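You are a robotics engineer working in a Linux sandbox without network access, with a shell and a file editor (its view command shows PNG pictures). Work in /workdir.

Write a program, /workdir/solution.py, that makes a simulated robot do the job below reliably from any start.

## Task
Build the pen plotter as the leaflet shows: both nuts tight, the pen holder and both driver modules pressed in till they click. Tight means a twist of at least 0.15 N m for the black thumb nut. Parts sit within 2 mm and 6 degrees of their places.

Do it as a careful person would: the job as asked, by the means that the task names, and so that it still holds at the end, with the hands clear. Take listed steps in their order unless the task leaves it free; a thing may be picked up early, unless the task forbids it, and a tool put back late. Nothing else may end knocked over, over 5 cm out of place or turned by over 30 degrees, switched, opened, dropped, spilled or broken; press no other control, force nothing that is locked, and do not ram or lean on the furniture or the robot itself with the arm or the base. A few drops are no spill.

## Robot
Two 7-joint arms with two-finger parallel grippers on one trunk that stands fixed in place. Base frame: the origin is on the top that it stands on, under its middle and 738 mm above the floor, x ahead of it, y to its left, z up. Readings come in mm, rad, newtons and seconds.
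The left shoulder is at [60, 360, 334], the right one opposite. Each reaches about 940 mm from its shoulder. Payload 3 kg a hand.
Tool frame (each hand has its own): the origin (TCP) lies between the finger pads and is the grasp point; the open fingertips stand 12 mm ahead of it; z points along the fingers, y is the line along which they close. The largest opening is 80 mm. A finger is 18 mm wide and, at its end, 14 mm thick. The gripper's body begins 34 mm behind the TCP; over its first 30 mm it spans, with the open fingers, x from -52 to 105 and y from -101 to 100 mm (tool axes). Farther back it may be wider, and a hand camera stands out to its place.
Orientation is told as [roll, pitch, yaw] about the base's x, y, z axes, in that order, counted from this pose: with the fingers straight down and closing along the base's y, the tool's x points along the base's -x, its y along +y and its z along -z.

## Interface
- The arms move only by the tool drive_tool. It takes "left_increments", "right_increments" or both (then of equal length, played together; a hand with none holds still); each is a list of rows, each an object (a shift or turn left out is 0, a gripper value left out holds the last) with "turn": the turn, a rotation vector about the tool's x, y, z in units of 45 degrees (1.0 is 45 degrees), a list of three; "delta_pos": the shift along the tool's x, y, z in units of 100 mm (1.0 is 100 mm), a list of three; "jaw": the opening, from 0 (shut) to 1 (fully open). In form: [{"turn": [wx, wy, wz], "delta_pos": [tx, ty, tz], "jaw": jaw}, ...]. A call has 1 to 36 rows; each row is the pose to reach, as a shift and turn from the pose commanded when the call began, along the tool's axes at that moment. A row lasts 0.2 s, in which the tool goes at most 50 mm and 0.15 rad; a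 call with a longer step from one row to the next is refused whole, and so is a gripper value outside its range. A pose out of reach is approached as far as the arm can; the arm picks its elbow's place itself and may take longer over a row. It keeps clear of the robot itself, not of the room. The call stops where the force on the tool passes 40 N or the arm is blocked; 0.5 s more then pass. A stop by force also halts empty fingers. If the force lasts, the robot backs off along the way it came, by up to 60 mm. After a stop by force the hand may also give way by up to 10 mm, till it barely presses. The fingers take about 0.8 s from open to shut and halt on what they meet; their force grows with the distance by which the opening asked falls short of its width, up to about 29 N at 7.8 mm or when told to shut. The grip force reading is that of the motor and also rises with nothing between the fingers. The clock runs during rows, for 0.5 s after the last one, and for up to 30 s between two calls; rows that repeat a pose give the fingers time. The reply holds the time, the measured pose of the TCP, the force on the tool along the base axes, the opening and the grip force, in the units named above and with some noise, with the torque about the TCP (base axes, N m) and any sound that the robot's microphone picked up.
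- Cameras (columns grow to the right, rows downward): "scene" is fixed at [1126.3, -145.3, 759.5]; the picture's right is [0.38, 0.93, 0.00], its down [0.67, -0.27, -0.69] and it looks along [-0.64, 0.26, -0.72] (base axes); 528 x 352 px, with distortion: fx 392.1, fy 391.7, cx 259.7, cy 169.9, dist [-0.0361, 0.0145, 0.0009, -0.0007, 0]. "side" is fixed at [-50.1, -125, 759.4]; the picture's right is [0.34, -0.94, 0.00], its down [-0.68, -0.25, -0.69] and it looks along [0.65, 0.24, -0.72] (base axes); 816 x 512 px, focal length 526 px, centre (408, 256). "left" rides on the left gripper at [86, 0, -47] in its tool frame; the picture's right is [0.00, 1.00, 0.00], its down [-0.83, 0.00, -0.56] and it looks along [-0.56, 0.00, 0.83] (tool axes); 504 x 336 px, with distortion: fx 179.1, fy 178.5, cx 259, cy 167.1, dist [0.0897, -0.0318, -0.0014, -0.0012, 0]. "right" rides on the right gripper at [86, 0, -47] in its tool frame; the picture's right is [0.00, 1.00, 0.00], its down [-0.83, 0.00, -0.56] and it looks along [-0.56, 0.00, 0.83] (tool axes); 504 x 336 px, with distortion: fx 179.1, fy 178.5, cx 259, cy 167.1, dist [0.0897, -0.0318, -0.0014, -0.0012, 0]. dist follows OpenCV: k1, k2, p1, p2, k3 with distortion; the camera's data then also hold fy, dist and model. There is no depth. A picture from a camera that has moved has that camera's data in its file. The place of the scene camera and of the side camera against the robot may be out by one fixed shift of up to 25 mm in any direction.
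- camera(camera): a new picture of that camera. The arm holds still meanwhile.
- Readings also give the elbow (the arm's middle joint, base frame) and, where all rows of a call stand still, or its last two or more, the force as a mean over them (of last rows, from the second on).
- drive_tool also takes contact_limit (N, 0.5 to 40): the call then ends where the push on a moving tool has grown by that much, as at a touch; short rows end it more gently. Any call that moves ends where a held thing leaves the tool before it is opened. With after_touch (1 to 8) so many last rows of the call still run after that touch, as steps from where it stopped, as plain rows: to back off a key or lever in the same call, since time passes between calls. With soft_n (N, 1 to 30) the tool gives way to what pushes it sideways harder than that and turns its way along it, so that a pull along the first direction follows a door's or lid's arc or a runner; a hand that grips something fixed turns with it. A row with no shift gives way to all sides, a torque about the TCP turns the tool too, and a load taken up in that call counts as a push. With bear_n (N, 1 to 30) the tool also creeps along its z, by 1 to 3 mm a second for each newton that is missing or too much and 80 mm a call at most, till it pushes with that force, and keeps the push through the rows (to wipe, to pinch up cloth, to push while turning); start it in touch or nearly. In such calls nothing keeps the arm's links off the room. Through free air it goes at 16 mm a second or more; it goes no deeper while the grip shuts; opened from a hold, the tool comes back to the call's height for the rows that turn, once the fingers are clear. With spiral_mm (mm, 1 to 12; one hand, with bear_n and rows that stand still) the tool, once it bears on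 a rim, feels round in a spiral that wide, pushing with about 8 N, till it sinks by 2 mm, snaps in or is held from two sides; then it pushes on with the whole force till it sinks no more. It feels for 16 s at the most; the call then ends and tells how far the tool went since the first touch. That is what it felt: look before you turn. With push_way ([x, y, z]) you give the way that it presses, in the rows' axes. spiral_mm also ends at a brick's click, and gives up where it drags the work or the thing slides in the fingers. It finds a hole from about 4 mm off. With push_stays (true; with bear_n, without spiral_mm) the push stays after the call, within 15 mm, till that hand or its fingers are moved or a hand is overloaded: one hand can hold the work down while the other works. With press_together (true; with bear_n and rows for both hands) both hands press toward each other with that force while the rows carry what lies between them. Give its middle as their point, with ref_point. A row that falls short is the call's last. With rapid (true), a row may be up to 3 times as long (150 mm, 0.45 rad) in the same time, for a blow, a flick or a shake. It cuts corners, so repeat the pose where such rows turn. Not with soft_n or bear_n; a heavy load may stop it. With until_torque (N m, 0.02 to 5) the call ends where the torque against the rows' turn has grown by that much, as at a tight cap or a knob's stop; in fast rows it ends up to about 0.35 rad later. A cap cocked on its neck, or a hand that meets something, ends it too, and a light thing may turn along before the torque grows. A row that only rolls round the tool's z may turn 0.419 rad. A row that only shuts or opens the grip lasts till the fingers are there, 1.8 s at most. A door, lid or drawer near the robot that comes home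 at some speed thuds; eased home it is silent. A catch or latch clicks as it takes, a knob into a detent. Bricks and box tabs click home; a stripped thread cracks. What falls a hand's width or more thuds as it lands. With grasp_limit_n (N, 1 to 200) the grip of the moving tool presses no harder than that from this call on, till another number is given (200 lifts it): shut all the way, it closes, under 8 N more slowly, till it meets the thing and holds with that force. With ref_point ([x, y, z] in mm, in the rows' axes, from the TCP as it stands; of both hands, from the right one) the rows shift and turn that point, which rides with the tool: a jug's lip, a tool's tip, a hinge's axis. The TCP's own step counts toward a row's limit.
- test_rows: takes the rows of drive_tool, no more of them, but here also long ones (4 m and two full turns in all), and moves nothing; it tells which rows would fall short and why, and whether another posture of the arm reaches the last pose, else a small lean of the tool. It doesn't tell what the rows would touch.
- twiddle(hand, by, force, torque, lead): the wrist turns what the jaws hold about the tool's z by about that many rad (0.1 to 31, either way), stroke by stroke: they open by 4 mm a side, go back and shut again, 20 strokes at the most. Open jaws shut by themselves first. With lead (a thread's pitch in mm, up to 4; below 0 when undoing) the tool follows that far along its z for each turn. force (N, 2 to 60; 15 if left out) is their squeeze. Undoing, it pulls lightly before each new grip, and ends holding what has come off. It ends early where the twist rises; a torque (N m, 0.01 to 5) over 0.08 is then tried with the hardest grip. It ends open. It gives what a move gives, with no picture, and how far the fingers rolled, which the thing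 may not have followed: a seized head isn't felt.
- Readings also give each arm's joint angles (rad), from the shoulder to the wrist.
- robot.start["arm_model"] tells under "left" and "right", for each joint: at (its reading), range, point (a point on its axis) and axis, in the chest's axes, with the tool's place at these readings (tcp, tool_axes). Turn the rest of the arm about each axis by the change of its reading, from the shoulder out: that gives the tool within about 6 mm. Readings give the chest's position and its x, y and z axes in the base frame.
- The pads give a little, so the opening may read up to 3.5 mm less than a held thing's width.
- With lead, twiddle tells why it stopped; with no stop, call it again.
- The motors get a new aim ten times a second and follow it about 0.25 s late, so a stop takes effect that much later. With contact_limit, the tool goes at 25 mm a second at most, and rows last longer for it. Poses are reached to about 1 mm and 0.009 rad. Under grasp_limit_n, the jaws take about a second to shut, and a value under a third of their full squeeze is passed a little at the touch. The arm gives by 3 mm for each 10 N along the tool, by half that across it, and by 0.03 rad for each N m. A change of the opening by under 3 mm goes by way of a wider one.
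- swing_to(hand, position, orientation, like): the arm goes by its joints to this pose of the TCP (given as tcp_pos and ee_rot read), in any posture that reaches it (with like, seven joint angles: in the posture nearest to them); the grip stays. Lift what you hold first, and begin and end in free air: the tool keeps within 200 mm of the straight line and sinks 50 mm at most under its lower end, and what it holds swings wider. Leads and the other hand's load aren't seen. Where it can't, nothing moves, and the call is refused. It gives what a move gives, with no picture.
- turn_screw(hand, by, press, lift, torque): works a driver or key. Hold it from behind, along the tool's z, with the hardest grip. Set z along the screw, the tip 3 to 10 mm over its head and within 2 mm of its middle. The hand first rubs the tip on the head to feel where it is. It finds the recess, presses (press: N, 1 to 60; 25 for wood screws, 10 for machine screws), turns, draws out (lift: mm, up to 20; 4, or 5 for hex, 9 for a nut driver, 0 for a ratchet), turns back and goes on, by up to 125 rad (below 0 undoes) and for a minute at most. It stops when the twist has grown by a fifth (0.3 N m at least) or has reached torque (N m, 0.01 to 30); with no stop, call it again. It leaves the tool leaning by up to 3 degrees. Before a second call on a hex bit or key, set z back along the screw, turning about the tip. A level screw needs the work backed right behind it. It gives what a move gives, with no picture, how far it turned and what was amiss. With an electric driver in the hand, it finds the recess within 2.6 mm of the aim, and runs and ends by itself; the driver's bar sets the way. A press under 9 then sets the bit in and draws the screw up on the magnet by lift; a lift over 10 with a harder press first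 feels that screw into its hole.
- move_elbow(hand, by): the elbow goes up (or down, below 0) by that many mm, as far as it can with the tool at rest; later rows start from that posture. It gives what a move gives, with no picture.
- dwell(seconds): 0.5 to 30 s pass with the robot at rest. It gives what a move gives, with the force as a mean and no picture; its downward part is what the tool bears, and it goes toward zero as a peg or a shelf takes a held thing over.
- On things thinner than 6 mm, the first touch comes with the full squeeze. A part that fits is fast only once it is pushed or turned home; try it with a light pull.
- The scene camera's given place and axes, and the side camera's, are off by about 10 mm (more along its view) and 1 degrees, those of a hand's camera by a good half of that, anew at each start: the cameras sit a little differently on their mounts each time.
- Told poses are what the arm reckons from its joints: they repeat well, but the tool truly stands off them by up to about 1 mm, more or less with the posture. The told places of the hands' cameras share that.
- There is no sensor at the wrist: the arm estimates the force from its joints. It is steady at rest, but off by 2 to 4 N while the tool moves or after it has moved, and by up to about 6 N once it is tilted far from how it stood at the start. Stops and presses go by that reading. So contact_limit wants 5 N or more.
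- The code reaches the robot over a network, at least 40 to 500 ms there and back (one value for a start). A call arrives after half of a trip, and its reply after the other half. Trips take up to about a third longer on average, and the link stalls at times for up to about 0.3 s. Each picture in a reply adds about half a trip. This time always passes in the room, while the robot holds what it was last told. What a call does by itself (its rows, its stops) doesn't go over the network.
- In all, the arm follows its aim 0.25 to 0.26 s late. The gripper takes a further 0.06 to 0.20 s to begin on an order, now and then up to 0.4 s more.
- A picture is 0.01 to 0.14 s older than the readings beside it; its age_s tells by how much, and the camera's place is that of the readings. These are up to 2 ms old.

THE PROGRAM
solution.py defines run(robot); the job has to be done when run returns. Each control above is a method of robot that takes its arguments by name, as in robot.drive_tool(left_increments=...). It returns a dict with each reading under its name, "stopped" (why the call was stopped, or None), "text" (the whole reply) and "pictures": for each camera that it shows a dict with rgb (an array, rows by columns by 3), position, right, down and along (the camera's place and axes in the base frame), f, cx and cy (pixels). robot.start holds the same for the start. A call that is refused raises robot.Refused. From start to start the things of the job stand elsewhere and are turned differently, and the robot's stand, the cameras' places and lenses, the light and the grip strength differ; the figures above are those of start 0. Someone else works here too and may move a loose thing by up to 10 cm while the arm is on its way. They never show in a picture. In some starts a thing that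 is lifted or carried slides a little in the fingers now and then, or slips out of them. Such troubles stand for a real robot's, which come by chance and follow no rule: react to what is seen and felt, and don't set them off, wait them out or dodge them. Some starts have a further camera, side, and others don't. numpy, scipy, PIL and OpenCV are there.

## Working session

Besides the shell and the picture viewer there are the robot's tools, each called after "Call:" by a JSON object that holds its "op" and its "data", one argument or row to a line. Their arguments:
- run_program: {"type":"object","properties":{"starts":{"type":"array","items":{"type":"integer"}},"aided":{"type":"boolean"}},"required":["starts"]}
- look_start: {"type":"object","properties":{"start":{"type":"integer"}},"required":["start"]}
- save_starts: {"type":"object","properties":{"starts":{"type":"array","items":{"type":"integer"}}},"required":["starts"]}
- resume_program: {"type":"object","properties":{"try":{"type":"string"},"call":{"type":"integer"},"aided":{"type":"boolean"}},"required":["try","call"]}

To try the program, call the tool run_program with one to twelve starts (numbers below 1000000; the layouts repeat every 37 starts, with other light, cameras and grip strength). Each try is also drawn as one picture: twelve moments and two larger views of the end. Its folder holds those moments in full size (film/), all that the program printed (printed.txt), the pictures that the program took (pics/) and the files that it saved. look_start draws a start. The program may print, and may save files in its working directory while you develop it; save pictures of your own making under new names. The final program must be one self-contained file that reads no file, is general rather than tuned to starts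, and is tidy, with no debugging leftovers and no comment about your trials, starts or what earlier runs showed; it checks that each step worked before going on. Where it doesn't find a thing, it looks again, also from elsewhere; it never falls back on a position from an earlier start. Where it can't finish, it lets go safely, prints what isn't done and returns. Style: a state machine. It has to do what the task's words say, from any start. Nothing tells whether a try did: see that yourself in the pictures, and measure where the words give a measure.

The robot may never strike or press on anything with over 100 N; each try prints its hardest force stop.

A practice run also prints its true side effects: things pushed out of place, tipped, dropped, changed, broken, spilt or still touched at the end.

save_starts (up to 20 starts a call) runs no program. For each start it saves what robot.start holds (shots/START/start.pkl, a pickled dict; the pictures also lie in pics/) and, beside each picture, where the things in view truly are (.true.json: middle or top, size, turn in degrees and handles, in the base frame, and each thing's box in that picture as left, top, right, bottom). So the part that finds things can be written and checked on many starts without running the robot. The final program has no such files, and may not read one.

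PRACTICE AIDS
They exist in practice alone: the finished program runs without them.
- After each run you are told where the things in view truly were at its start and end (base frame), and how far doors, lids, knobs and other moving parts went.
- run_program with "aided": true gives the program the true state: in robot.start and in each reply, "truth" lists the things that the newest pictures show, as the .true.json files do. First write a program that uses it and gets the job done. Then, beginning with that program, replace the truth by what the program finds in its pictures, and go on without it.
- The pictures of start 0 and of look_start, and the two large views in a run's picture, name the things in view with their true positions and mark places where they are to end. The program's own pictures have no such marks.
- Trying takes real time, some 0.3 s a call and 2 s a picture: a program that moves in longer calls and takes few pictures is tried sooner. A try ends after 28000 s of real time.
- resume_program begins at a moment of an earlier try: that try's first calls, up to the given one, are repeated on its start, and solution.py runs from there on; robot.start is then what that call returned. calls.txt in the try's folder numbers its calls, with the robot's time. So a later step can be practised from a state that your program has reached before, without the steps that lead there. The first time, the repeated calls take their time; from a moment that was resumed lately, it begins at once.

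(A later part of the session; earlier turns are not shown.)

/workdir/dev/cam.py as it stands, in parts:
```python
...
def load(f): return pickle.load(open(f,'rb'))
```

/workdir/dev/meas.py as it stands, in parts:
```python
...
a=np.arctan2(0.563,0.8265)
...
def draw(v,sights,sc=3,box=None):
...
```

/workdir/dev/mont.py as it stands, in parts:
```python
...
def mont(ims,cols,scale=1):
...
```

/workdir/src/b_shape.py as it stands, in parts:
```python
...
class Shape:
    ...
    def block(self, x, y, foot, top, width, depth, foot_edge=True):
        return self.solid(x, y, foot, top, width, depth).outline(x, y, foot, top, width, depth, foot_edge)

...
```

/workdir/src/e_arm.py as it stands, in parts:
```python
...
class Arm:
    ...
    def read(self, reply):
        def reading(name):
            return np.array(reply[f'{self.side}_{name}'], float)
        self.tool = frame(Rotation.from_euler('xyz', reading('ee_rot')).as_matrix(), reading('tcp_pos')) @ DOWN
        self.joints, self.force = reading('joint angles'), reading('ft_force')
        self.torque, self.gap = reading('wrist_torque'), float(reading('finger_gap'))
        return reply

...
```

```bash
cd /workdir && cat dev/mont.py dev/meas.py dev/truth.py && ls runs/009_start0 runs/009_start0/pics runs/006_start0 runs/006_start0/pics v | head -120 && cat shots/0/pics/*scene.true.json | head -c 2500
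```

```text
import pickle,cv2,numpy as np,sys
def mont(ims,cols,scale=1):
    h=max(i.shape[0] for i in ims); w=max(i.shape[1] for i in ims)
    rows=(len(ims)+cols-1)//cols
    M=np.zeros((rows*h,cols*w,3),np.uint8)
    for k,i in enumerate(ims):
        M[k//cols*h:k//cols*h+i.shape[0],k%cols*w:k%cols*w+i.shape[1]]=i
    if scale!=1: M=cv2.resize(M,None,fx=scale,fy=scale,interpolation=cv2.INTER_CUBIC if scale>1 else cv2.INTER_AREA)
    return M
import sys,pickle,glob,os; sys.path.insert(0,'/workdir/dev')
exec(open('/workdir/src/a_geometry.py').read()+open('/workdir/src/b_shape.py').read()+open('/workdir/src/d_fit.py').read())
from mont import mont
from truth import truth
np.set_printoptions(precision=2,suppress=True,linewidth=170)
a=np.arctan2(0.563,0.8265)
CAMERA=frame(np.column_stack([[0,1,0],[-np.cos(a),0,-np.sin(a)],[-np.sin(a),0,np.cos(a)]]),(86,0,-47))
def fingers(gap):
    s=Shape()
    for side in (-1,1):
        s.solid(0,side*(gap/2+7.5),-14,13,21,16); s.solid(0,side*(gap/2+17),-50,-8,26,30)
    s.solid(0,0,-100,-40,66,204)
    return s
def mkview(f,mount,gap=80,slack=(0.5,0.1)):
    p=pickle.load(open(f,'rb')); v=View(p); v.name=os.path.basename(f)[:-4]
    v.tool=v.told@inv(CAMERA); v.slack=Unknown(np.eye(4),spread(*slack))
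    v.links=[v.tool,v.slack,CAMERA,mount]; v.blockers=[(fingers(gap),[v.tool,v.slack])]
    return v
def draw(v,sights,sc=3,box=None):
    im=cv2.resize((255*(v.rgb/255)**0.7).astype(np.uint8)[:,:,::-1],None,fx=sc,fy=sc,interpolation=cv2.INTER_CUBIC)
    for s in sights:
        if s.view is not v or not len(s.points): continue
        uv=v.pixels(apply(s.to_camera(),s.points))[0]; m=s.misfit()
        for (x,y),mm,st in zip(uv,m,s.strength):
            col=(0,255,0) if abs(mm)<0.8 and st>LEAST_EDGE else (0,0,255)
            cv2.circle(im,(int(((x+.5)*sc-.5)*16),int(((y+.5)*sc-.5)*16)),14,col,-1,cv2.LINE_AA,4)
    if box is not None: im=im[max(0,box[1])*sc:box[3]*sc,max(0,box[0])*sc:box[2]*sc]
    return np.ascontiguousarray(im[::-1,::-1])
def ortho(v,T,x0,x1,y0,y1,z,res):
    xs,ys=np.meshgrid(np.arange(x0,x1,res),np.arange(y1,y0,-res))
    uv,ins=v.project(apply(T,np.stack([xs,ys,0*xs+z],-1)))
    im=(255*(np.clip(v.sample(v.rgb,uv),0,255)/255)**0.7).astype(np.uint8)[:,:,::-1]*ins[...,None].astype(np.uint8)
    return np.ascontiguousarray(im)
def grid(im,x0,x1,y0,y1,res,step=10):
    for x in range(int(np.ceil(x0/step)*step),int(x1),step):
        u=int(round((x-x0)/res)); cv2.line(im,(u,0),(u,6),(0,255,255)); cv2.putText(im,str(x),(u-8,18),0,0.35,(0,255,255))
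        for y in range(int(np.ceil(y0/step)*step),int(y1),step): cv2.circle(im,(u,int(round((y1-y)/res))),1,(0,255,255),-1)
    for y in range(int(np.ceil(y0/step)*step),int(y1),step):
        w=int(round((y1-y)/res)); cv2.putText(im,str(y),(2,w+3),0,0.35,(0,255,255))
    return im
import json,glob
def truth(s):
    T={}
    for f in glob.glob(f'/workdir/shots/{s}/pics/*.true.json'):
        for t in json.load(open(f))['things']:
            T[(t['name'],tuple(t['centre']))]=t
    return [t for k,t in sorted(T.items())]
runs/006_start0:
base0.pkl
base1.pkl
base2.pkl
base3.pkl
bed0.pkl
bed1.pkl
bed2.pkl
calls.txt
ctrl0.pkl
ctrl1.pkl
ctrl2.pkl
ctrl3.pkl
film
film.png
gantry0.pkl
gantry1.pkl
gantry2.pkl
gantry3.pkl
holder0.pkl
holder1.pkl
holder2.pkl
motor0.pkl
motor1.pkl
motor2.pkl
nut0.pkl
nut1.pkl
pics
printed.txt
rack0.pkl
rack1.pkl
rack2.pkl
rack3.pkl
sled0.pkl
sled1.pkl
sled2.pkl
sled3.pkl
solution.py
sv00.pkl
sv01.pkl
sv02.pkl
sv03.pkl
sv04.pkl
sv05.pkl
sv06.pkl
sv07.pkl
sv08.pkl
sv09.pkl
sv10.pkl
sv11.pkl
sv12.pkl
sv13.pkl

runs/006_start0/pics:
000_left.json
000_left.png
000_right.json
000_right.png
000_scene.json
000_scene.png
000_side.json
000_side.png
005_left.json
005_left.png
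008_left.json
008_left.png
010_left.json
010_left.png
013_left.json
013_left.png
015_left.json
015_left.png
018_left.json
018_left.png
020_left.json
020_left.png
023_left.json
023_left.png
025_left.json
025_left.png
028_left.json
028_left.png
030_left.json
030_left.png
033_left.json
033_left.png
035_left.json
035_left.png
038_left.json
038_left.png
043_left.json
043_left.png
048_left.json
048_left.png
053_left.json
053_left.png
057_left.json
057_left.png
062_left.json
062_left.png
068_left.json
068_left.png
073_left.json
073_left.png
078_left.json
078_left.png
082_left.json
082_left.png
087_left.json
087_left.png
092_left.json
092_left.png
098_left.json
098_left.png
102_left.json
102_left.png
107_left.json
107_left.png
112_left.json
112_left.png
{"time_s": 0.0, "things": [{"name": "plotter base", "centre": [554.0, 218.0, 51.0], "size": [212.0, 170.0, 98.0], "yaw": 2.0, "tilt": 0, "foot_top_z": [2.0, 100.0], "box": [268, 125, 367, 219]}, {"name": "bed sled", "centre": [357.0, 238.0, 16.0], "size": [56.0, 130.0, 28.0], "yaw": -11.0, "tilt": 0, "foot_top_z": [2.0, 30.0], "box": [266, 119, 314, 139]}, {"name": "paper bed", "centre": [385.0, 28.0, 7.0], "size": [58.0, 58.0, 9.0], "yaw": 5.0, "tilt": 0, "foot_top_z": [2.0, 11.0], "box": [210, 144, 238, 166]}, {"name": "plotter gantry", "centre": [553.0, 13.0, 12.0], "size": [202.0, 36.0, 20.0], "yaw": -1.0, "tilt": 0, "foot_top_z": [2.0, 22.0], "box": [221, 170, 261, 237]}, {"name": "sled motor", "centre": [304.0, 60.0, 11.0], "size": [18.0, 68.0, 18.0], "yaw": 18.0, "tilt": 0, "foot_top_z": [2.0, 20.0], "box": [216, 124, 237, 138]}, {"name": "spacer tube", "centre": [320.0, 139.0, 34.0], "size": [20.0, 20.0, 64.0], "yaw": 12.0, "tilt": 0, "foot_top_z": [2.0, 66.0], "box": [250, 112, 257, 134]}, {"name": "sled motor", "centre":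 [231.0, 35.0, 11.0], "size": [18.0, 68.0, 18.0], "yaw": -16.0, "tilt": 0, "foot_top_z": [2.0, 20.0], "box": [199, 115, 222, 123]}, {"name": "spacer tube", "centre": [267.0, 217.0, 34.0], "size": [20.0, 20.0, 64.0], "yaw": -31.0, "tilt": 0, "foot_top_z": [2.0, 66.0], "box": [268, 95, 275, 117]}, {"name": "controller board", "centre": [579.0, 74.0, 10.0], "size": [58.0, 42.0, 16.0], "yaw": 6.0, "tilt": 0, "foot_top_z": [2.0, 18.0], "box": [254, 189, 280, 214]}, {"name": "plotter pen", "centre": [772.0, 300.0, 56.0], "size": [15.0, 15.0, 95.0], "yaw": 4.0, "tilt": 0, "foot_top_z": [8.0, 103.0], "box": [394, 204, 406, 226]}, {"name": "black thumb nut", "centre": [779.0, 43.0, 10.0], "size": [24.0, 24.0, 15.0], "yaw": 22.0, "tilt": 0, "foot_top_z": [2.0, 17.0], "box": [283, 268, 296, 281]}, {"name": "black thumb nut", "centre": [859.0, 98.0, 10.0], "size": [24.0, 24.0, 15.0], "yaw": -8.0, "tilt": 0, "foot_top_z": [2.0, 17.0], "box": [325, 291, 338, 305]}, {"name": "driver module", "centre": [727.0, 205.0, 22.0], "size": [20.0, 15.0, 21.0], "yaw": 4.0, "tilt": 0, "foot_top_z": [11.0, 32.0], "box": [341, 221, 351, 232]}, {"name": "driver module", "centre": [775.0, 208.0, 22.0], "size": [20.0, 15.0, 21.0], "yaw": 4.0, "tilt": 0, "foot_top_z": [11.0, 32.0], "box": [353, 237, 364, 249]}, {"name": "pen holder", "centre": [720.0, 299.0, 20.0], "size": [22.0, 60.0, 24.0], "yaw": 4.0, "tilt": 0, "foot_top_z": [8.0, 32.0], "box": [367, 202, 395
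```

```bash
cd /workdir && cat dev/m3.py
```

```text
from meas import *
from types import SimpleNamespace as NS
def base(p):
    s=Shape().block(0,0,p.foot,0,p.w,p.d).rectangle(p.lx,p.ly,0,p.lw,p.ld)
    for x,y in ((p.p1x,p.p1y),(p.p2x,p.p2y),(p.p3x,p.p3y),(p.p4x,p.p4y)): s.bar((x,y,0),2,6,p.pd)
    for x,y in ((p.s1x,p.s1y),(p.s2x,p.s2y)): s.bar((x,y,0),2,80,p.sd)
    return s
def sled(p):
    s=Shape().block(0,0,0,p.h,p.w,p.d).circle(p.h1x,p.h1y,p.h,p.hd).circle(p.h2x,p.h2y,p.h,p.hd)
    s.pocket(p.px,p.py,p.h,p.pt,p.pw,p.pw,p.wall,p.mouth).block(p.cx,p.cy,p.h,p.ct,p.cw,p.cd,False)
    s.bar((p.r1x,-48,p.rz),1,96,p.rd).bar((p.r2x,-48,p.rz),1,84,p.rd)
    s.bar((p.q1x,p.q1y,p.ct),2,4,p.qd).bar((p.q2x,p.q2y,p.ct),2,4,p.qd)
    return s
def gantry(p):
    s=Shape().block(0,0,0,p.h,p.w,p.d).circle(p.h1x,p.h1y,p.h,p.hd).circle(p.h2x,p.h2y,p.h,p.hd)
    s.pocket(p.px,p.py,p.h,p.pt,p.pw,p.pw,p.wall,p.mouth).pocket(p.sx,p.sy,p.h,p.st,p.sw,p.sd,p.swall,p.smouth)
    s.bar((-69,p.ry,p.rz),0,97,p.rd)
    return s
def ctrl(p):
    s=Shape().block(0,0,0,p.h,p.w,p.d).circle(p.h1x,p.h1y,p.h,p.hd).circle(p.h2x,p.h2y,p.h,p.hd)
    s.pocket(p.s1x,p.sy,p.h,p.st,p.sw,p.sd,p.wall,p.mouth).pocket(p.s2x,p.sy,p.h,p.st,p.sw,p.sd,p.wall,p.mouth)
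    return s
def holder(p): return Shape().block(0,0,p.foot,24,p.w,p.d).circle(p.hx,p.hy,24,p.hd)
def bed(p): return Shape().block(0,0,0,p.h,p.w,p.d).rectangle(0,p.cy,p.h,p.cw,p.cd).rectangle(0,-p.cy,p.h,p.cw,p.cd)
def motor(p): return Shape().block(0,0,0,p.h,p.w,p.d).rectangle(p.lx,p.ly,p.h,p.lw,p.ld).bar((p.sx,-58,p.sz),1,49,p.sd)
def nut(p): return Shape().bar((0,0,p.foot),2,p.h-p.foot,p.d).circle(0,0,p.h,p.d).circle(0,0,p.foot,p.d).circle(0,0,p.h,p.hd)
def spacer(p): return Shape().bar((0,0,0),2,p.h,p.d).circle(0,0,p.h,p.d).circle(0,0,0,p.d).circle(0,0,p.h,p.hd)
def module(p): return Shape().block(0,0,p.b0,p.b1,p.w,p.d).block(0,0,p.b1,p.h,p.fw,p.fd,False)
def pen(p): return Shape().bar((0,0,p.n),2,p.c-p.n,p.d).bar((0,0,p.c),2,p.h-p.c,p.D).circle(0,0,p.c,p.D)
def rack(p): return Shape().block(0,0,0,p.h,p.w,p.d).block(p.sx,p.sy,p.h,p.st,p.sw,p.sw)
B=dict(base=(base,dict(foot=-12,w=212,d=170,lx=-70,ly=-70.5,lw=60,ld=11.5,p1x=-18,p1y=57,p2x=-18,p2y=-57,p3x=44,p3y=-66,p4x=88,p4y=-66,pd=5.5,s1x=-88,s1y=30,s2x=88,s2y=30,sd=5)),
sled=(sled,dict(h=8,w=56,d=130,h1x=-18,h1y=57,h2x=-18,h2y=-57,hd=6.3,px=15,py=50,pt=13,pw=25,wall=3,mouth=1,cx=-4,cy=-18,ct=22,cw=31,cd=40,r1x=-23,r2x=3,rz=9.5,rd=3,q1x=-4,q1y=-6,q2x=-4,q2y=-30,qd=5)),
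gantry=(gantry,dict(h=10,w=202,d=36,h1x=-88,h1y=0,h2x=88,h2y=0,hd=6.4,px=46,py=5,pt=15,pw=25,wall=3,mouth=1,sx=-6,sy=-6,st=20,sw=20,sd=14,swall=3,smouth=1,ry=13.5,rz=11.5,rd=3)),
ctrl=(ctrl,dict(h=9,w=58,d=42,h1x=-22,h1y=-14,h2x=22,h2y=-14,hd=5.6,s1x=-14,s2x=14,sy=6,st=15,sw=20,sd=12,wall=2,mouth=1)),
holder=(holder,dict(foot=10,w=22,d=60,hx=0,hy=-18,hd=11)),
bed=(bed,dict(h=9,w=58,d=58,cy=25,cw=22,cd=5)),
motor=(motor,dict(h=18,w=18,d=18,lx=0,ly=2,lw=11,ld=9,sx=0,sz=11,sd=3)),
nut=(nut,dict(foot=4,h=15,d=24,hd=6)),
spacer=(spacer,dict(h=64,d=20,hd=6.5)),
module=(module,dict(b0=8,b1=11,w=20,d=15,h=21,fw=13,fd=13)),
pen=(pen,dict(n=35,c=60,d=10,h=92,D=15)),
rack=(rack,dict(h=14,w=100,d=150,sx=28,sy=30,st=40,sw=26)))
def joint(sights,unknowns,P,reaches,free=None):
    keys=[(k,n) for k in P for n in P[k] if free is None or k in free]
    for reach in reaches:
        shapes={k:B[k][0](NS(**P[k])) for k in P}
        pert={(k,n):B[k][0](NS(**{**P[k],n:P[k][n]+1e-4})) for k,n in keys}
        slot={id(u):slice(6*i,6*i+6) for i,u in enumerate(unknowns)}
        dev=np.r_[np.concatenate([u.deviations for u in unknowns]),np.full(len(keys),1.5)]; n0=6*len(unknowns)
        H=np.eye(len(dev)); b=np.r_[np.concatenate([to_twist(inv(u.T)@u.prior) for u in unknowns]),[B[k][1][n]-P[k][n] for k,n in keys]]/dev
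        for s in sights:
            s.shape=shapes[s.kind]; s.match(reach)
            if not len(s.points): continue
            m,der=s.gradients(); J=np.zeros((len(m),len(dev)))
            for u,d in der:
                if id(u) in slot: J[:,slot[id(u)]]+=d
            eye=inv(s.to_camera())[:3,3]; N=len(s.shape.edges(eye)[0])
            for i,(k,n) in enumerate(keys):
                if k==s.kind:
                    q=pert[k,n].edges(eye)[0]
                    if len(q)==N: J[:,n0+i]=(s.misfit(q[s.chosen])-m)/1e-4
            J*=dev; W=J.T*s.weights(m,0.5*reach); H+=W@J; b-=W@m
        step=np.linalg.solve(H,b)*dev
        for u in unknowns: u.T=u.T@from_twist(step[slot[id(u)]])
        for i,(k,n) in enumerate(keys): P[k][n]+=step[n0+i]
    err=np.sqrt(np.diag(inv(H)))*dev
    for k in P: print(k,round(agreement([s for s in sights if s.kind==k]),2),' '.join('%s=%.2f%s'%(n,P[k][n],'?' if err[n0+i]>0.25 else '') for i,(kk,n) in enumerate(keys) if kk==k))
if __name__=='__main__':
    D='/workdir/runs/006_start0/'
    M,U0=pickle.load(open('m1.pkl','rb'))
    mount=Unknown(np.eye(4),spread(6,0.7),M)
    views=[mkview(f,mount) for f in sorted(glob.glob(D+'*.pkl'))]
    P={k:dict(B[k][1]) for k in B}
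    def at(k,z): T=U0[k].copy(); T[2,3]=z; return T
    things=[('base',at('base',16.5),2),('sled',at('sled',2),0),('gantry',at('gantry',2),0),('ctrl',at('ctrl',2),0),('holder',at('holder',8),0),('bed',pose(386,114,2,4),0),
     ('motor',pose(304,60,2,18)@pose(0,24.5),0),('motor',pose(231,35,2,-16)@pose(0,24.5),0),('nut',pose(779,43,2),0),('nut',pose(859,98,2),0),('spacer',pose(320,139,2),0),('spacer',pose(267,217,2),0),
     ('module',pose(727,205,11,4),0),('module',pose(775,208,11,4),0),('pen',pose(772,300,8),0),('rack',pose(746,269,2,4),0)]
    Us=[Unknown(T,spread([1,1,dz],[1,1,0] if k=='pen' else [0,0,0 if k in('nut','spacer') else 1])) for k,T,dz in things]
    shapes=[B[k][0](NS(**P[k])) for k,_,_ in things]
    sights=[]
    for v in views:
        for (k,T,_),u,sh in zip(things,Us,shapes):
            if k=='bed' and not v.name.startswith(('sled','base','motor')): continue
            if norm(v.told[:3,3]-T[:3,3])<(260 if k in('base','rack','pen','spacer','nut') else 190):
                s=Sight(v,sh,[u],[(s2,[u2]) for s2,u2 in zip(shapes,Us) if u2 is not u and norm(u2.T[:3,3]-T[:3,3])<150]); s.kind=k; sights.append(s)
    unk=[mount]+Us+[v.slack for v in views]
    fit(sights,unk,(3,2))
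    joint(sights,unk,P,(4,4,3,3,2,2,2,1.5,1.5,1.5))
    print(to_twist(mount.T)*[1,1,1,57.3,57.3,57.3])
    for (k,_,_),u in zip(things,Us): print(k,u.T[:3,3],round(yaw_of(u.T),2),round(lean_of(u.T),2))
    S=np.array([to_twist(v.slack.T)*[1,1,1,57.3,57.3,57.3] for v in views]); print(S.std(0),np.abs(S).max(0))
    V={v.name:v for v in views}
    ims=[draw(V['rack2'],sights,4,(170,70,340,200)),draw(V['rack0'],sights,4,(170,70,340,200)),draw(V['holder1'],sights,3,(140,90,366,263)),draw(V['motor1'],sights,3,(140,50,366,223))]
    cv2.imwrite('/workdir/v/a.png',mont(ims,2))
    pickle.dump((mount.T,P,[(k,u.T) for (k,_,_),u in zip(things,Us)],{v.name:v.slack.T for v in views}),open('m3.pkl','wb'))
```

```bash
cd /workdir && ls runs/009_start0/pics && python3 -c "
import sys; sys.path.insert(0,'dev')
import cv2,glob
from mont import mont
ims=[cv2.imread(f)[::-1,::-1] for f in sorted(glob.glob('runs/009_start0/pics/*left.png'))[1:]]
ims.append(cv2.imread('runs/009_start0/pics/000_scene.png')[:336,:504])
ims.append(cv2.resize(cv2.imread('runs/009_start0/pics/000_side.png'),(504,316)))
cv2.imwrite('v/a.png',mont(ims,3))
"; cat runs/009_start0/pics/005_left.json; python3 -c "
import json;print(json.dumps(json.load(open('/workdir/shots/0/pics/000_scene.true.json'))['things'][15:]))"
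```

```text
000_left.json
000_left.png
000_right.json
000_right.png
000_scene.json
000_scene.png
000_side.json
000_side.png
006_left.json
006_left.png
009_left.json
009_left.png
011_left.json
011_left.png
014_left.json
014_left.png
016_left.json
016_left.png
019_left.json
019_left.png
021_left.json
021_left.png
[{"name": "pen plotter leaflet", "centre": [526.0, 487.0, 135.0], "size": [420.0, 193.0, 265.0], "yaw": -1.0, "tilt": 0, "foot_top_z": [2.0, 267.0], "box": [330, 35, 512, 210]}]cat: runs/009_start0/pics/005_left.json: No such file or directory
```

View /workdir/v/a.png

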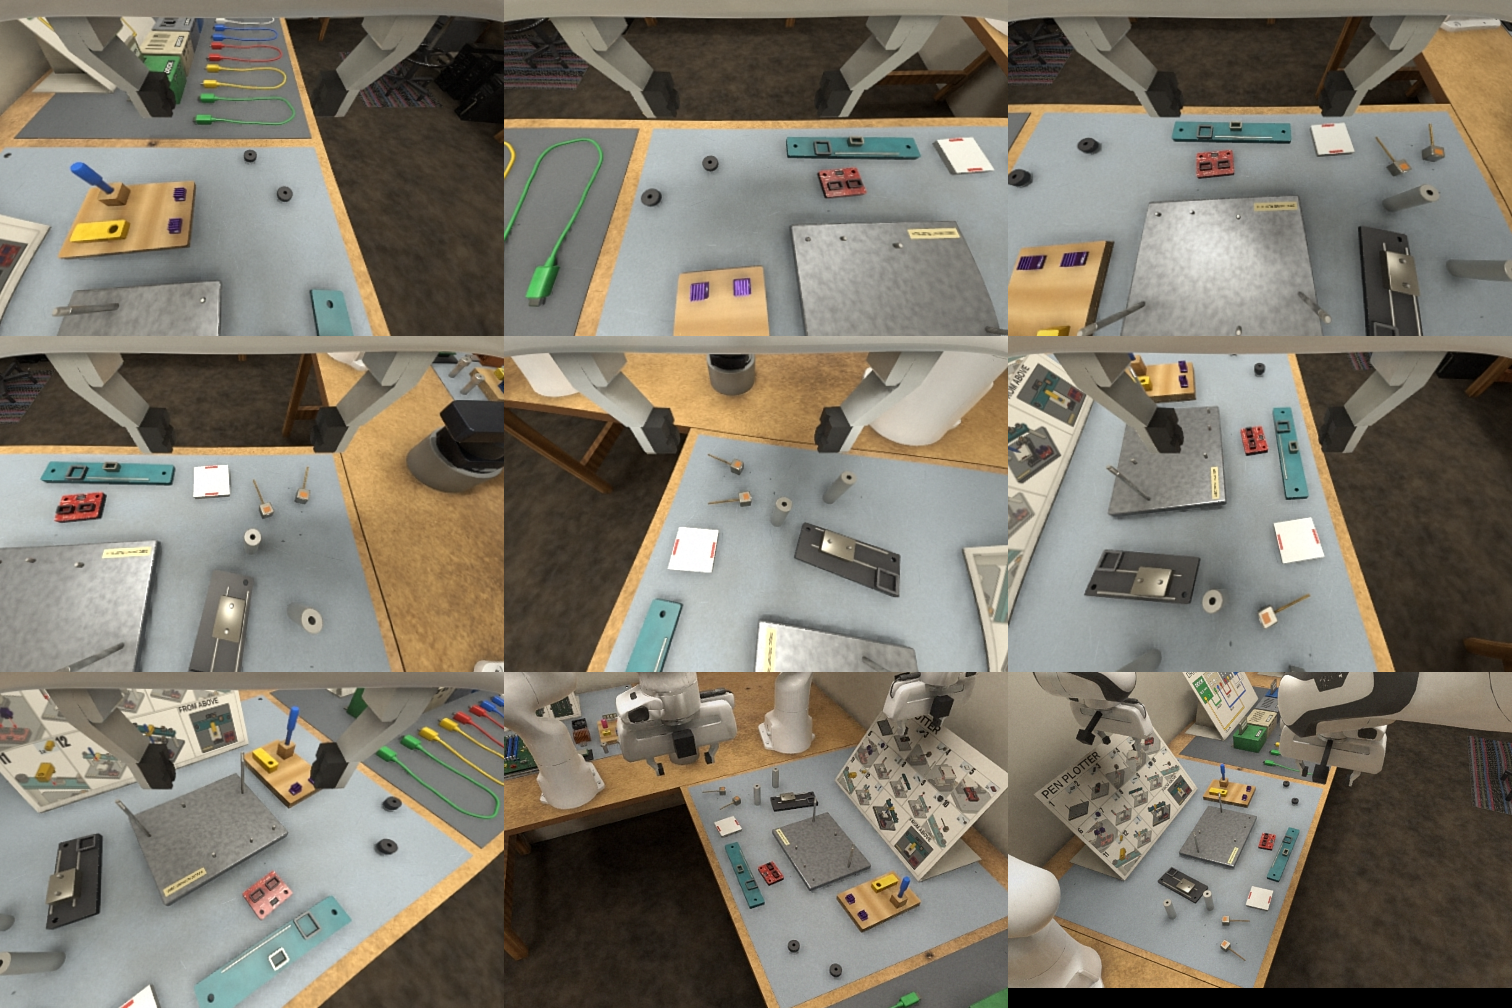

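```bash
cd /workdir && python3 -c "
import sys; sys.path.insert(0,'dev')
import cv2,glob
from mont import mont
ims=[]
for s in (1,2,5,7,9,11,13):
    fs=sorted(glob.glob(f'runs/009_start{s}/pics/*left.png'))[1:]
    ims+= [cv2.imread(fs[k])[::-1,::-1][60:] for k in (1,3)]
cv2.imwrite('v/a.png',mont(ims,4))
"; cat runs/009_start0/pics/006_left.json
```

```text
{"position": [650.3, 108.6, 269.1], "right": [0.0005, 1.0, 0.0009], "down": [0.8262, -0.0009, 0.5634], "along": [0.5634, 0.0004, -0.8262], "f": 179.1, "cx": 259.0, "cy": 167.1, "fy": 178.5, "dist": [0.0897, -0.0318, -0.0014, -0.0012, 0], "model": "radial", "age_s": 0.015}
```

View /workdir/v/a.png

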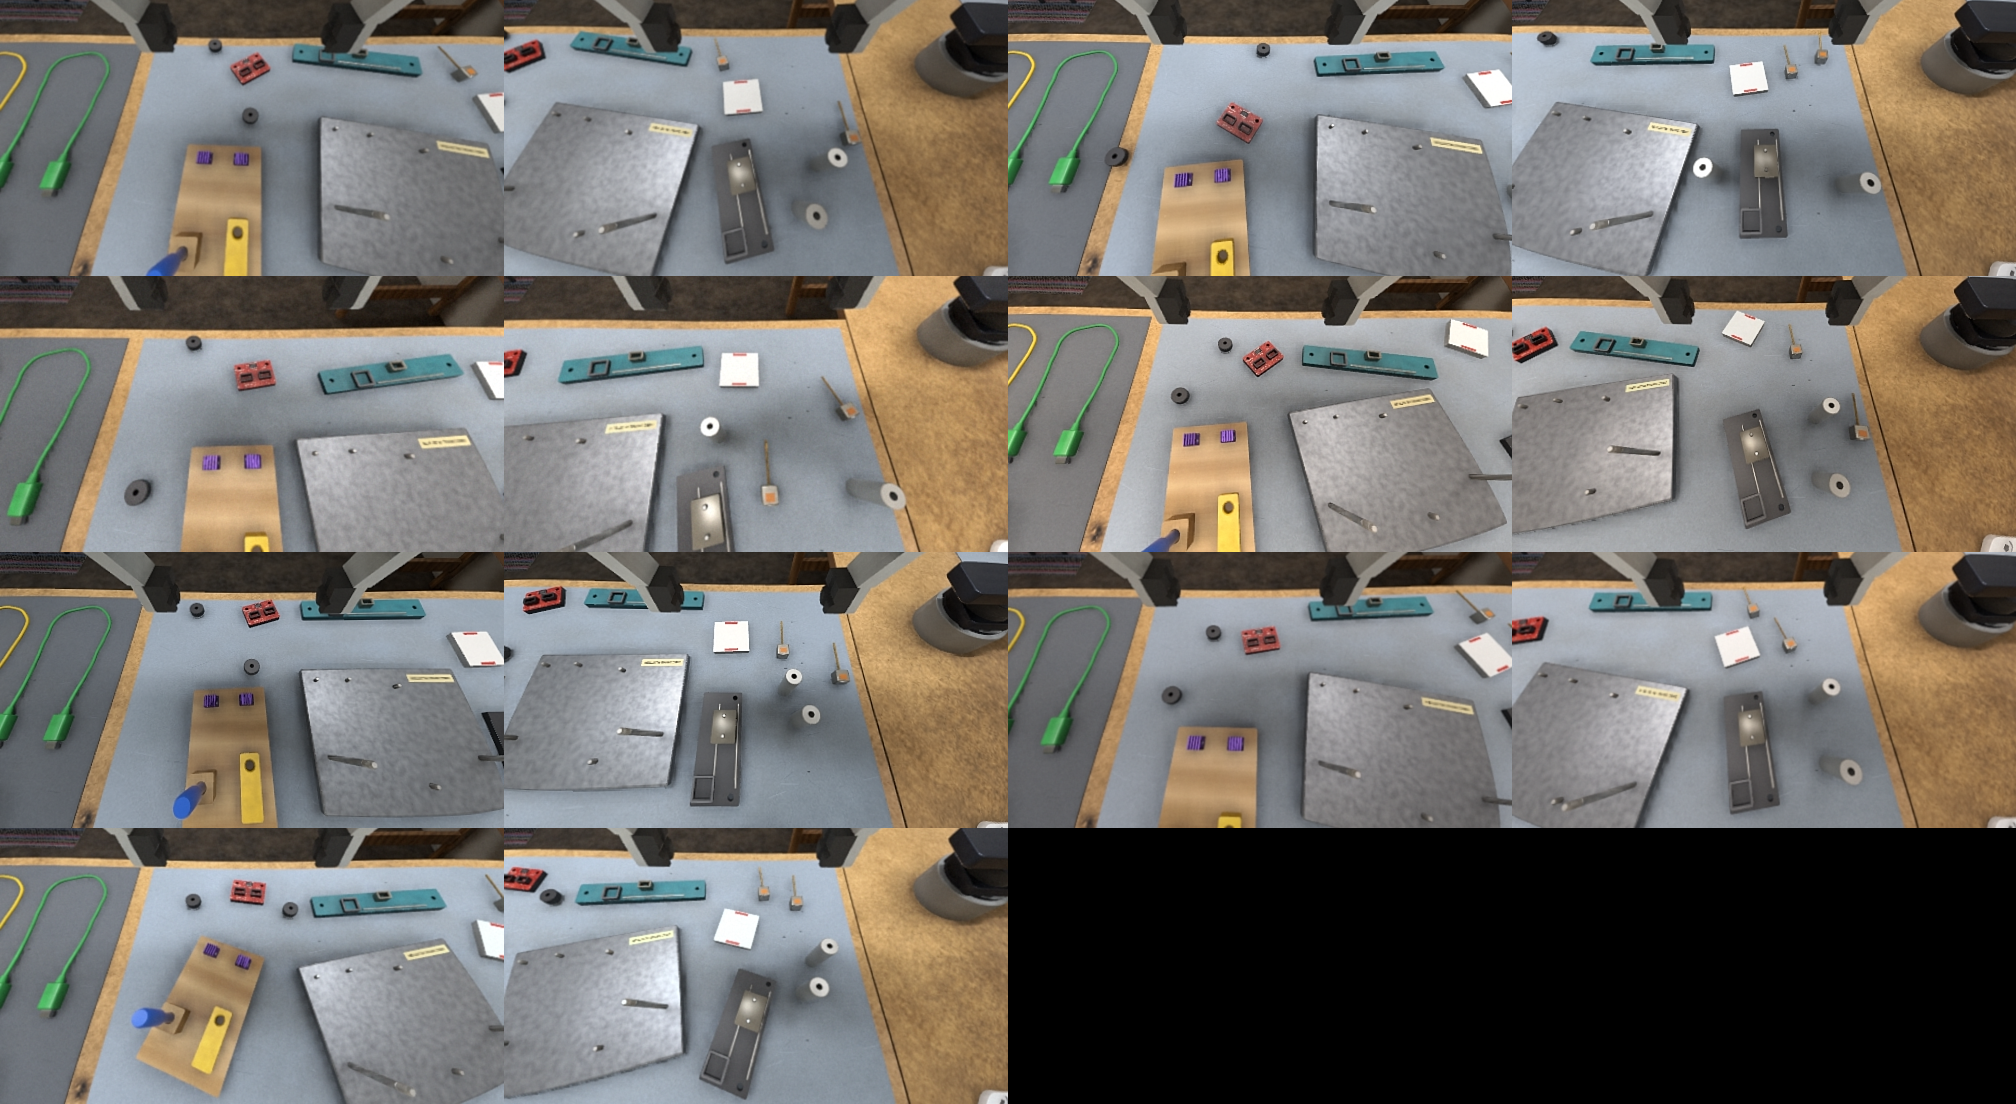

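```bash
cd /workdir/dev && cat > q.py <<'E'
from meas import *
D='/workdir/runs/006_start0/'
def im(n,box,sc):
    p=pickle.load(open(D+n+'.pkl','rb')); a=(255*(p['rgb']/255)**0.7).astype(np.uint8)[box[1]:box[3],box[0]:box[2],::-1][::-1,::-1]
    return cv2.resize(a,None,fx=sc,fy=sc,interpolation=cv2.INTER_CUBIC)
ims=[im(n,(130,20,390,280),2) for n in ('sled0','sled1','sled2','sled3','rack0','rack2','holder1','ctrl1','gantry1','motor1','nut0','bed1')]
cv2.imwrite('/workdir/v/a.png',mont(ims,4))
E
python3 q.py
```

```text
(no output)
```

View /workdir/v/a.png

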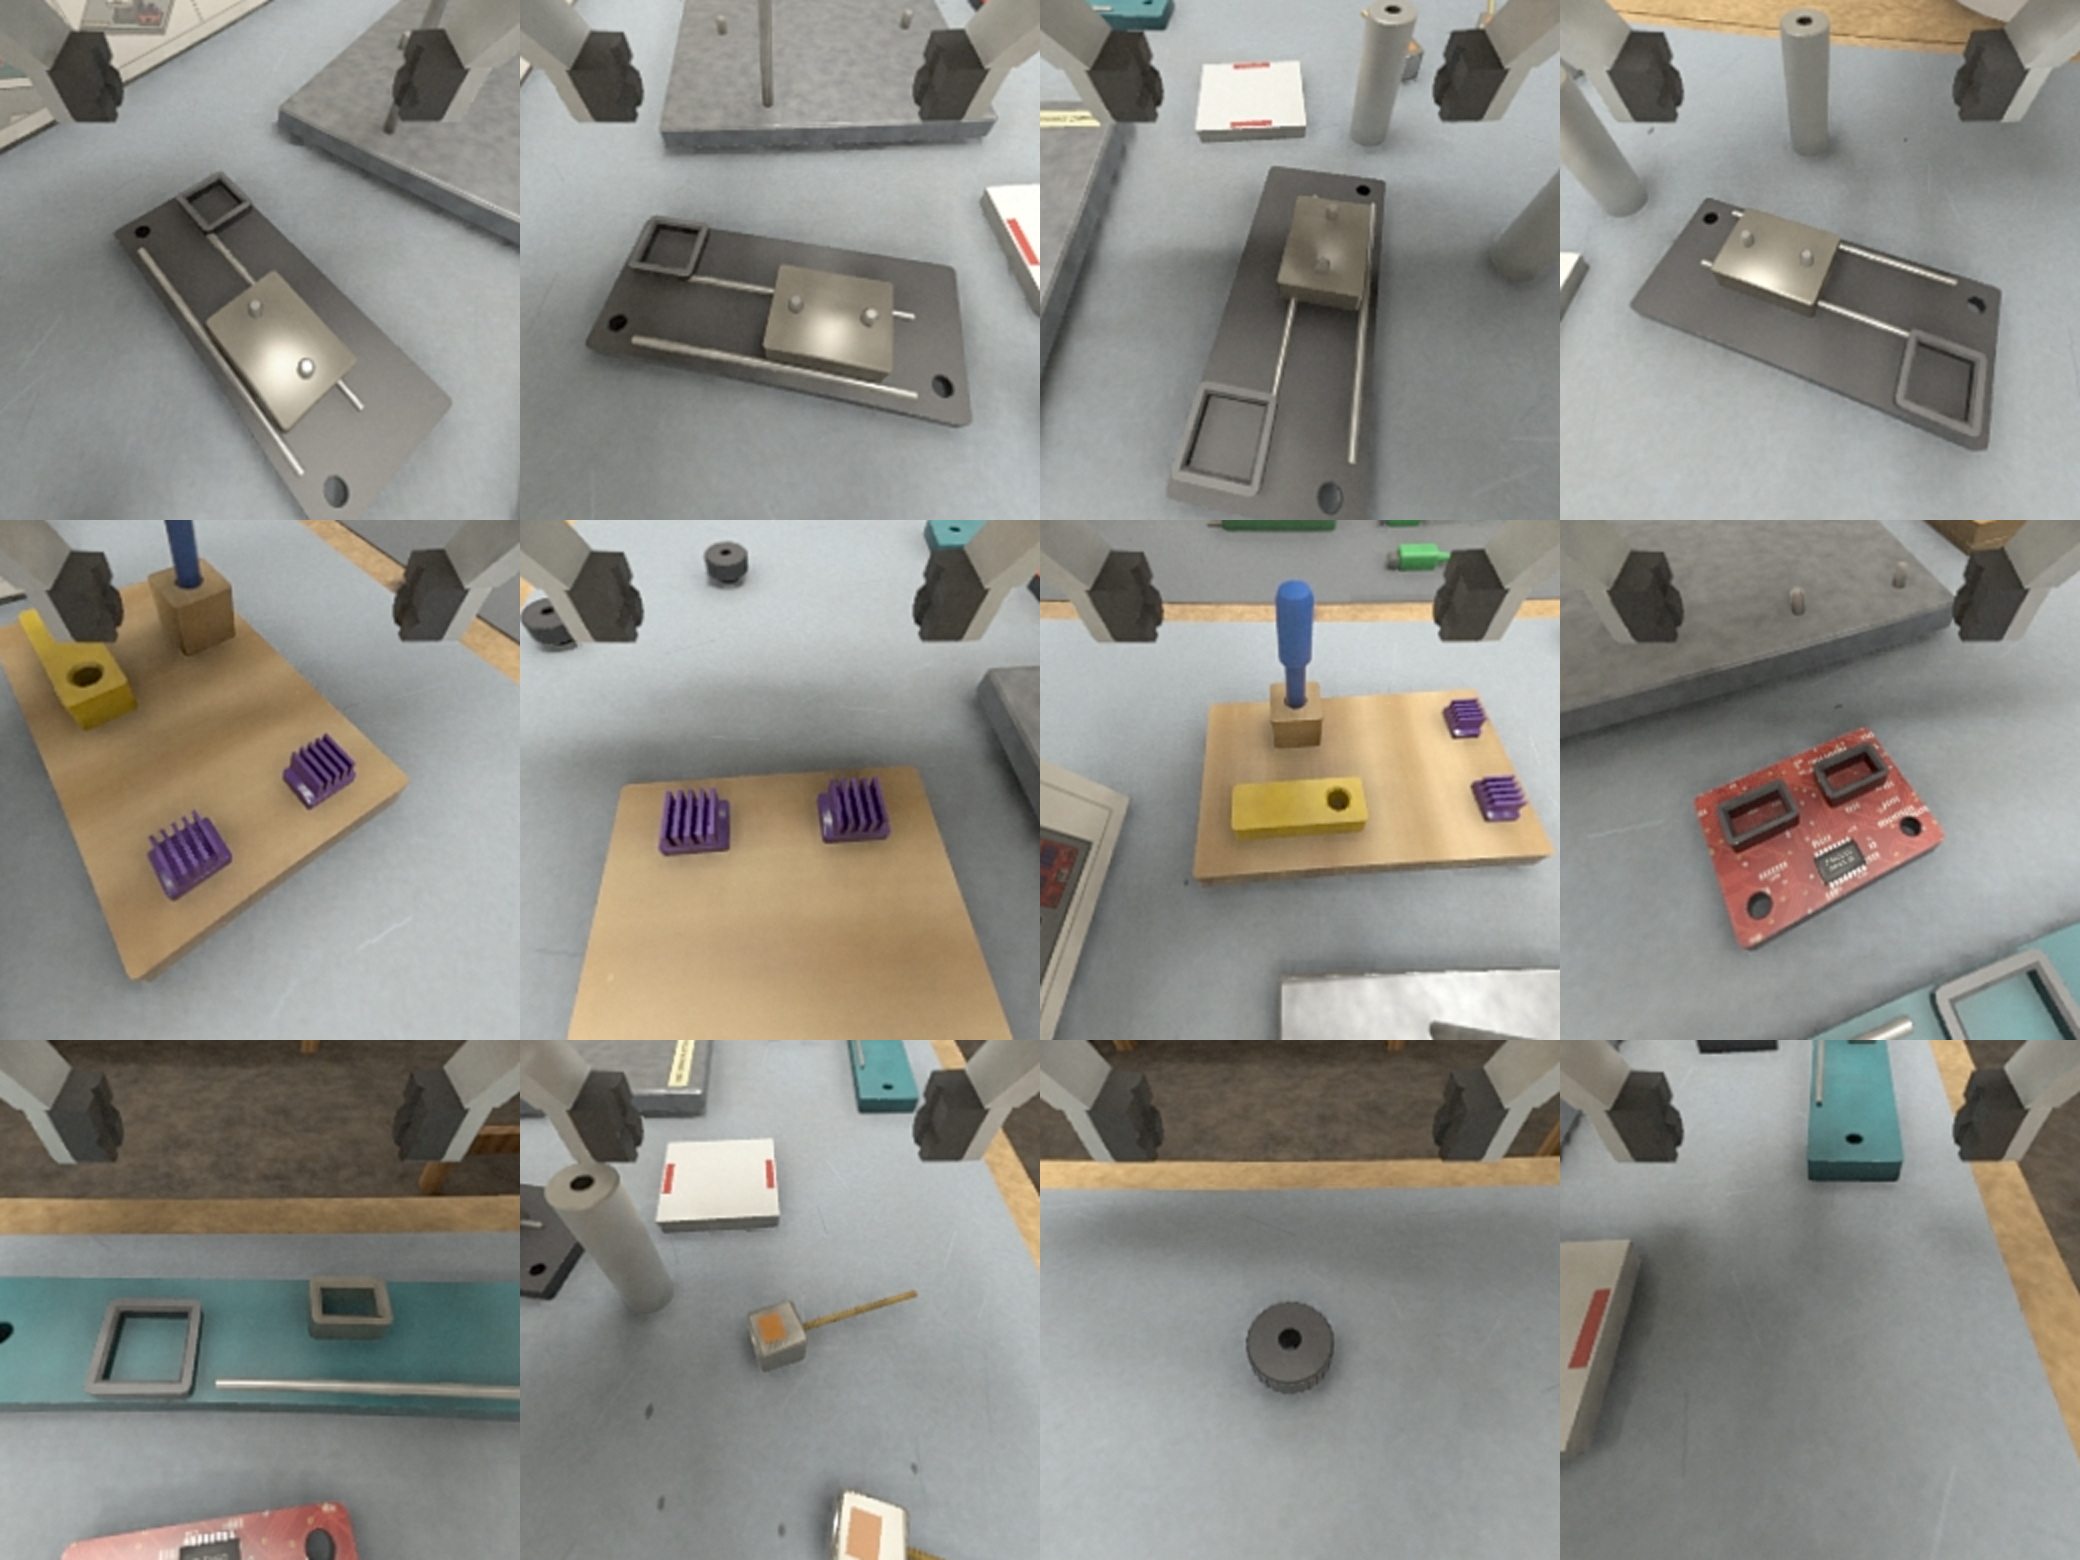

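```bash
cd /workdir/dev && python3 - <<'E'
import re
s=open('m3.py').read()
s=s.replace("px=15,py=50,pt=13,pw=25,wall=3,mouth=1,cx=-4,cy=-18,ct=22,cw=31,cd=40","px=17.5,py=50,pt=14,pw=25,wall=3,mouth=1.3,cx=-6,cy=-18,ct=22,cw=30,cd=40").replace("q1x=-4,q1y=-6,q2x=-4","q1x=-6,q1y=-6,q2x=-6")
s=s.replace("def module(p): return Shape().block(0,0,p.b0,p.b1,p.w,p.d).block(0,0,p.b1,p.h,p.fw,p.fd,False)",
"""def module(p):
    s=Shape().block(0,0,p.b0,p.b1,p.w,p.d)
    for k in range(-2,3): s.block(p.ox+k*p.pitch,0,p.b1,p.h,p.fw,p.fd,False)
    return s""").replace("dict(b0=8,b1=11,w=20,d=15,h=21,fw=13,fd=13)","dict(b0=7,b1=10.5,w=20,d=15,h=21,fw=1.2,fd=13,pitch=3,ox=0)")
s=s.replace("ims=[draw(V['rack2'],sights,4,(170,70,340,200)),draw(V['rack0'],sights,4,(170,70,340,200)),draw(V['holder1'],sights,3,(140,90,366,263)),draw(V['motor1'],sights,3,(140,50,366,223))]",
"ims=[draw(V['rack2'],sights,5,(180,100,340,190)),draw(V['sled3'],sights,4,(140,50,340,190)),draw(V['sled2'],sights,3,(140,10,366,203)),draw(V['sled1'],sights,4,(150,60,366,183))]")
open('m5.py','w').write(s.replace("open('m3.pkl'","open('m5.pkl'"))
E
time python3 m5.py
```

```text
base 0.9 foot=-10.74 w=211.91 d=169.71 lx=-71.03 ly=-70.89 lw=60.40 ld=11.20 p1x=-17.69 p1y=56.69 p2x=-18.14 p2y=-56.80 p3x=43.85 p3y=-66.45 p4x=87.88 p4y=-66.34 pd=5.17 s1x=-88.33 s1y=29.99 s2x=88.80 s2y=29.71 sd=5.75
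sled 0.95 h=7.52 w=56.00 d=130.00 h1x=-17.85 h1y=56.99 h2x=-18.06 h2y=-56.89 hd=6.59 px=15.24 py=49.06 pt=13.71? pw=22.67 wall=1.48 mouth=3.00? cx=-6.04 cy=-17.86 ct=21.45 cw=29.82 cd=39.88 r1x=-22.98 r2x=3.00? rz=9.52? rd=1.29? q1x=-6.08? q1y=-6.10 q2x=-6.02? q2y=-29.85 qd=5.14
gantry 0.96 h=9.83 w=201.48? d=35.97 h1x=-87.70 h1y=-0.02 h2x=87.61 h2y=0.03 hd=6.69 px=45.72 py=4.96 pt=15.82 pw=24.94 wall=2.94 mouth=1.46 sx=-6.14 sy=-5.96 st=19.85 sw=20.07 sd=14.07 swall=2.82 smouth=1.11 ry=13.93 rz=12.03? rd=0.75
ctrl 0.96 h=8.73 w=57.86 d=41.92 h1x=-21.97 h1y=-13.96 h2x=21.97 h2y=-13.95 hd=5.96 s1x=-13.95 s2x=13.96 sy=6.05 st=15.67 sw=19.18 sd=12.24 wall=2.28 mouth=1.28
holder 0.93 foot=10.16 w=21.97 d=59.97 hx=-0.27 hy=-18.94 hd=10.49
bed 0.98 h=8.88 w=58.14 d=58.11 cy=25.90 cw=22.14 cd=4.07
motor 0.87 h=17.23 w=16.65 d=16.68 lx=0.04 ly=2.03 lw=10.12 ld=8.21 sx=0.08 sz=9.90? sd=2.82
nut 0.89 foot=5.30 h=14.22 d=24.23 hd=6.23
spacer 0.89 h=63.65 d=19.63 hd=6.37
module 0.94 b0=7.51? b1=11.40 w=20.03 d=15.11 h=21.09 fw=1.42 fd=13.00? pitch=3.17 ox=-0.01
pen 0.97 n=35.00? c=62.84 d=9.50 h=92.00? D=14.62
rack 0.79 h=16.05 w=99.71 d=155.10 sx=27.94 sy=29.02 st=39.83 sw=26.02
[-0.79  4.   -8.43  0.05 -0.    0.18]
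base [553.65 217.94  16.36] 2.16 0.0
sled [356.79 237.26   2.  ] -10.66 0.0
gantry [553.   13.1   2. ] -1.27 0.0
ctrl [578.48  74.     2.  ] 6.36 0.0
holder [720.25 298.6    8.  ] 3.98 0.0
bed [385.44 113.44   2.  ] 3.75 0.0
motor [296.24  83.18   2.  ] 18.13 0.0
motor [237.73  58.72   2.  ] -16.53 0.0
nut [779.34  43.13   2.  ] 0.0 0.0
nut [858.79  97.62   2.  ] 0.0 0.0
spacer [320.49 138.35   2.  ] 0.0 0.0
spacer [267.45 216.97   2.  ] -0.0 0.0
module [726.69 205.08  11.  ] 3.83 0.0
module [774.42 208.31  11.  ] 3.74 0.0
pen [772.01 300.08   8.  ] 0.0 0.25
rack [746.28 269.37   2.  ] 3.92 0.0
[0.3  0.34 0.5  0.06 0.06 0.05] [0.86 1.05 2.29 0.23 0.17 0.18]
real	0m17.793s
user	0m33.042s
sys	0m0.703s
```

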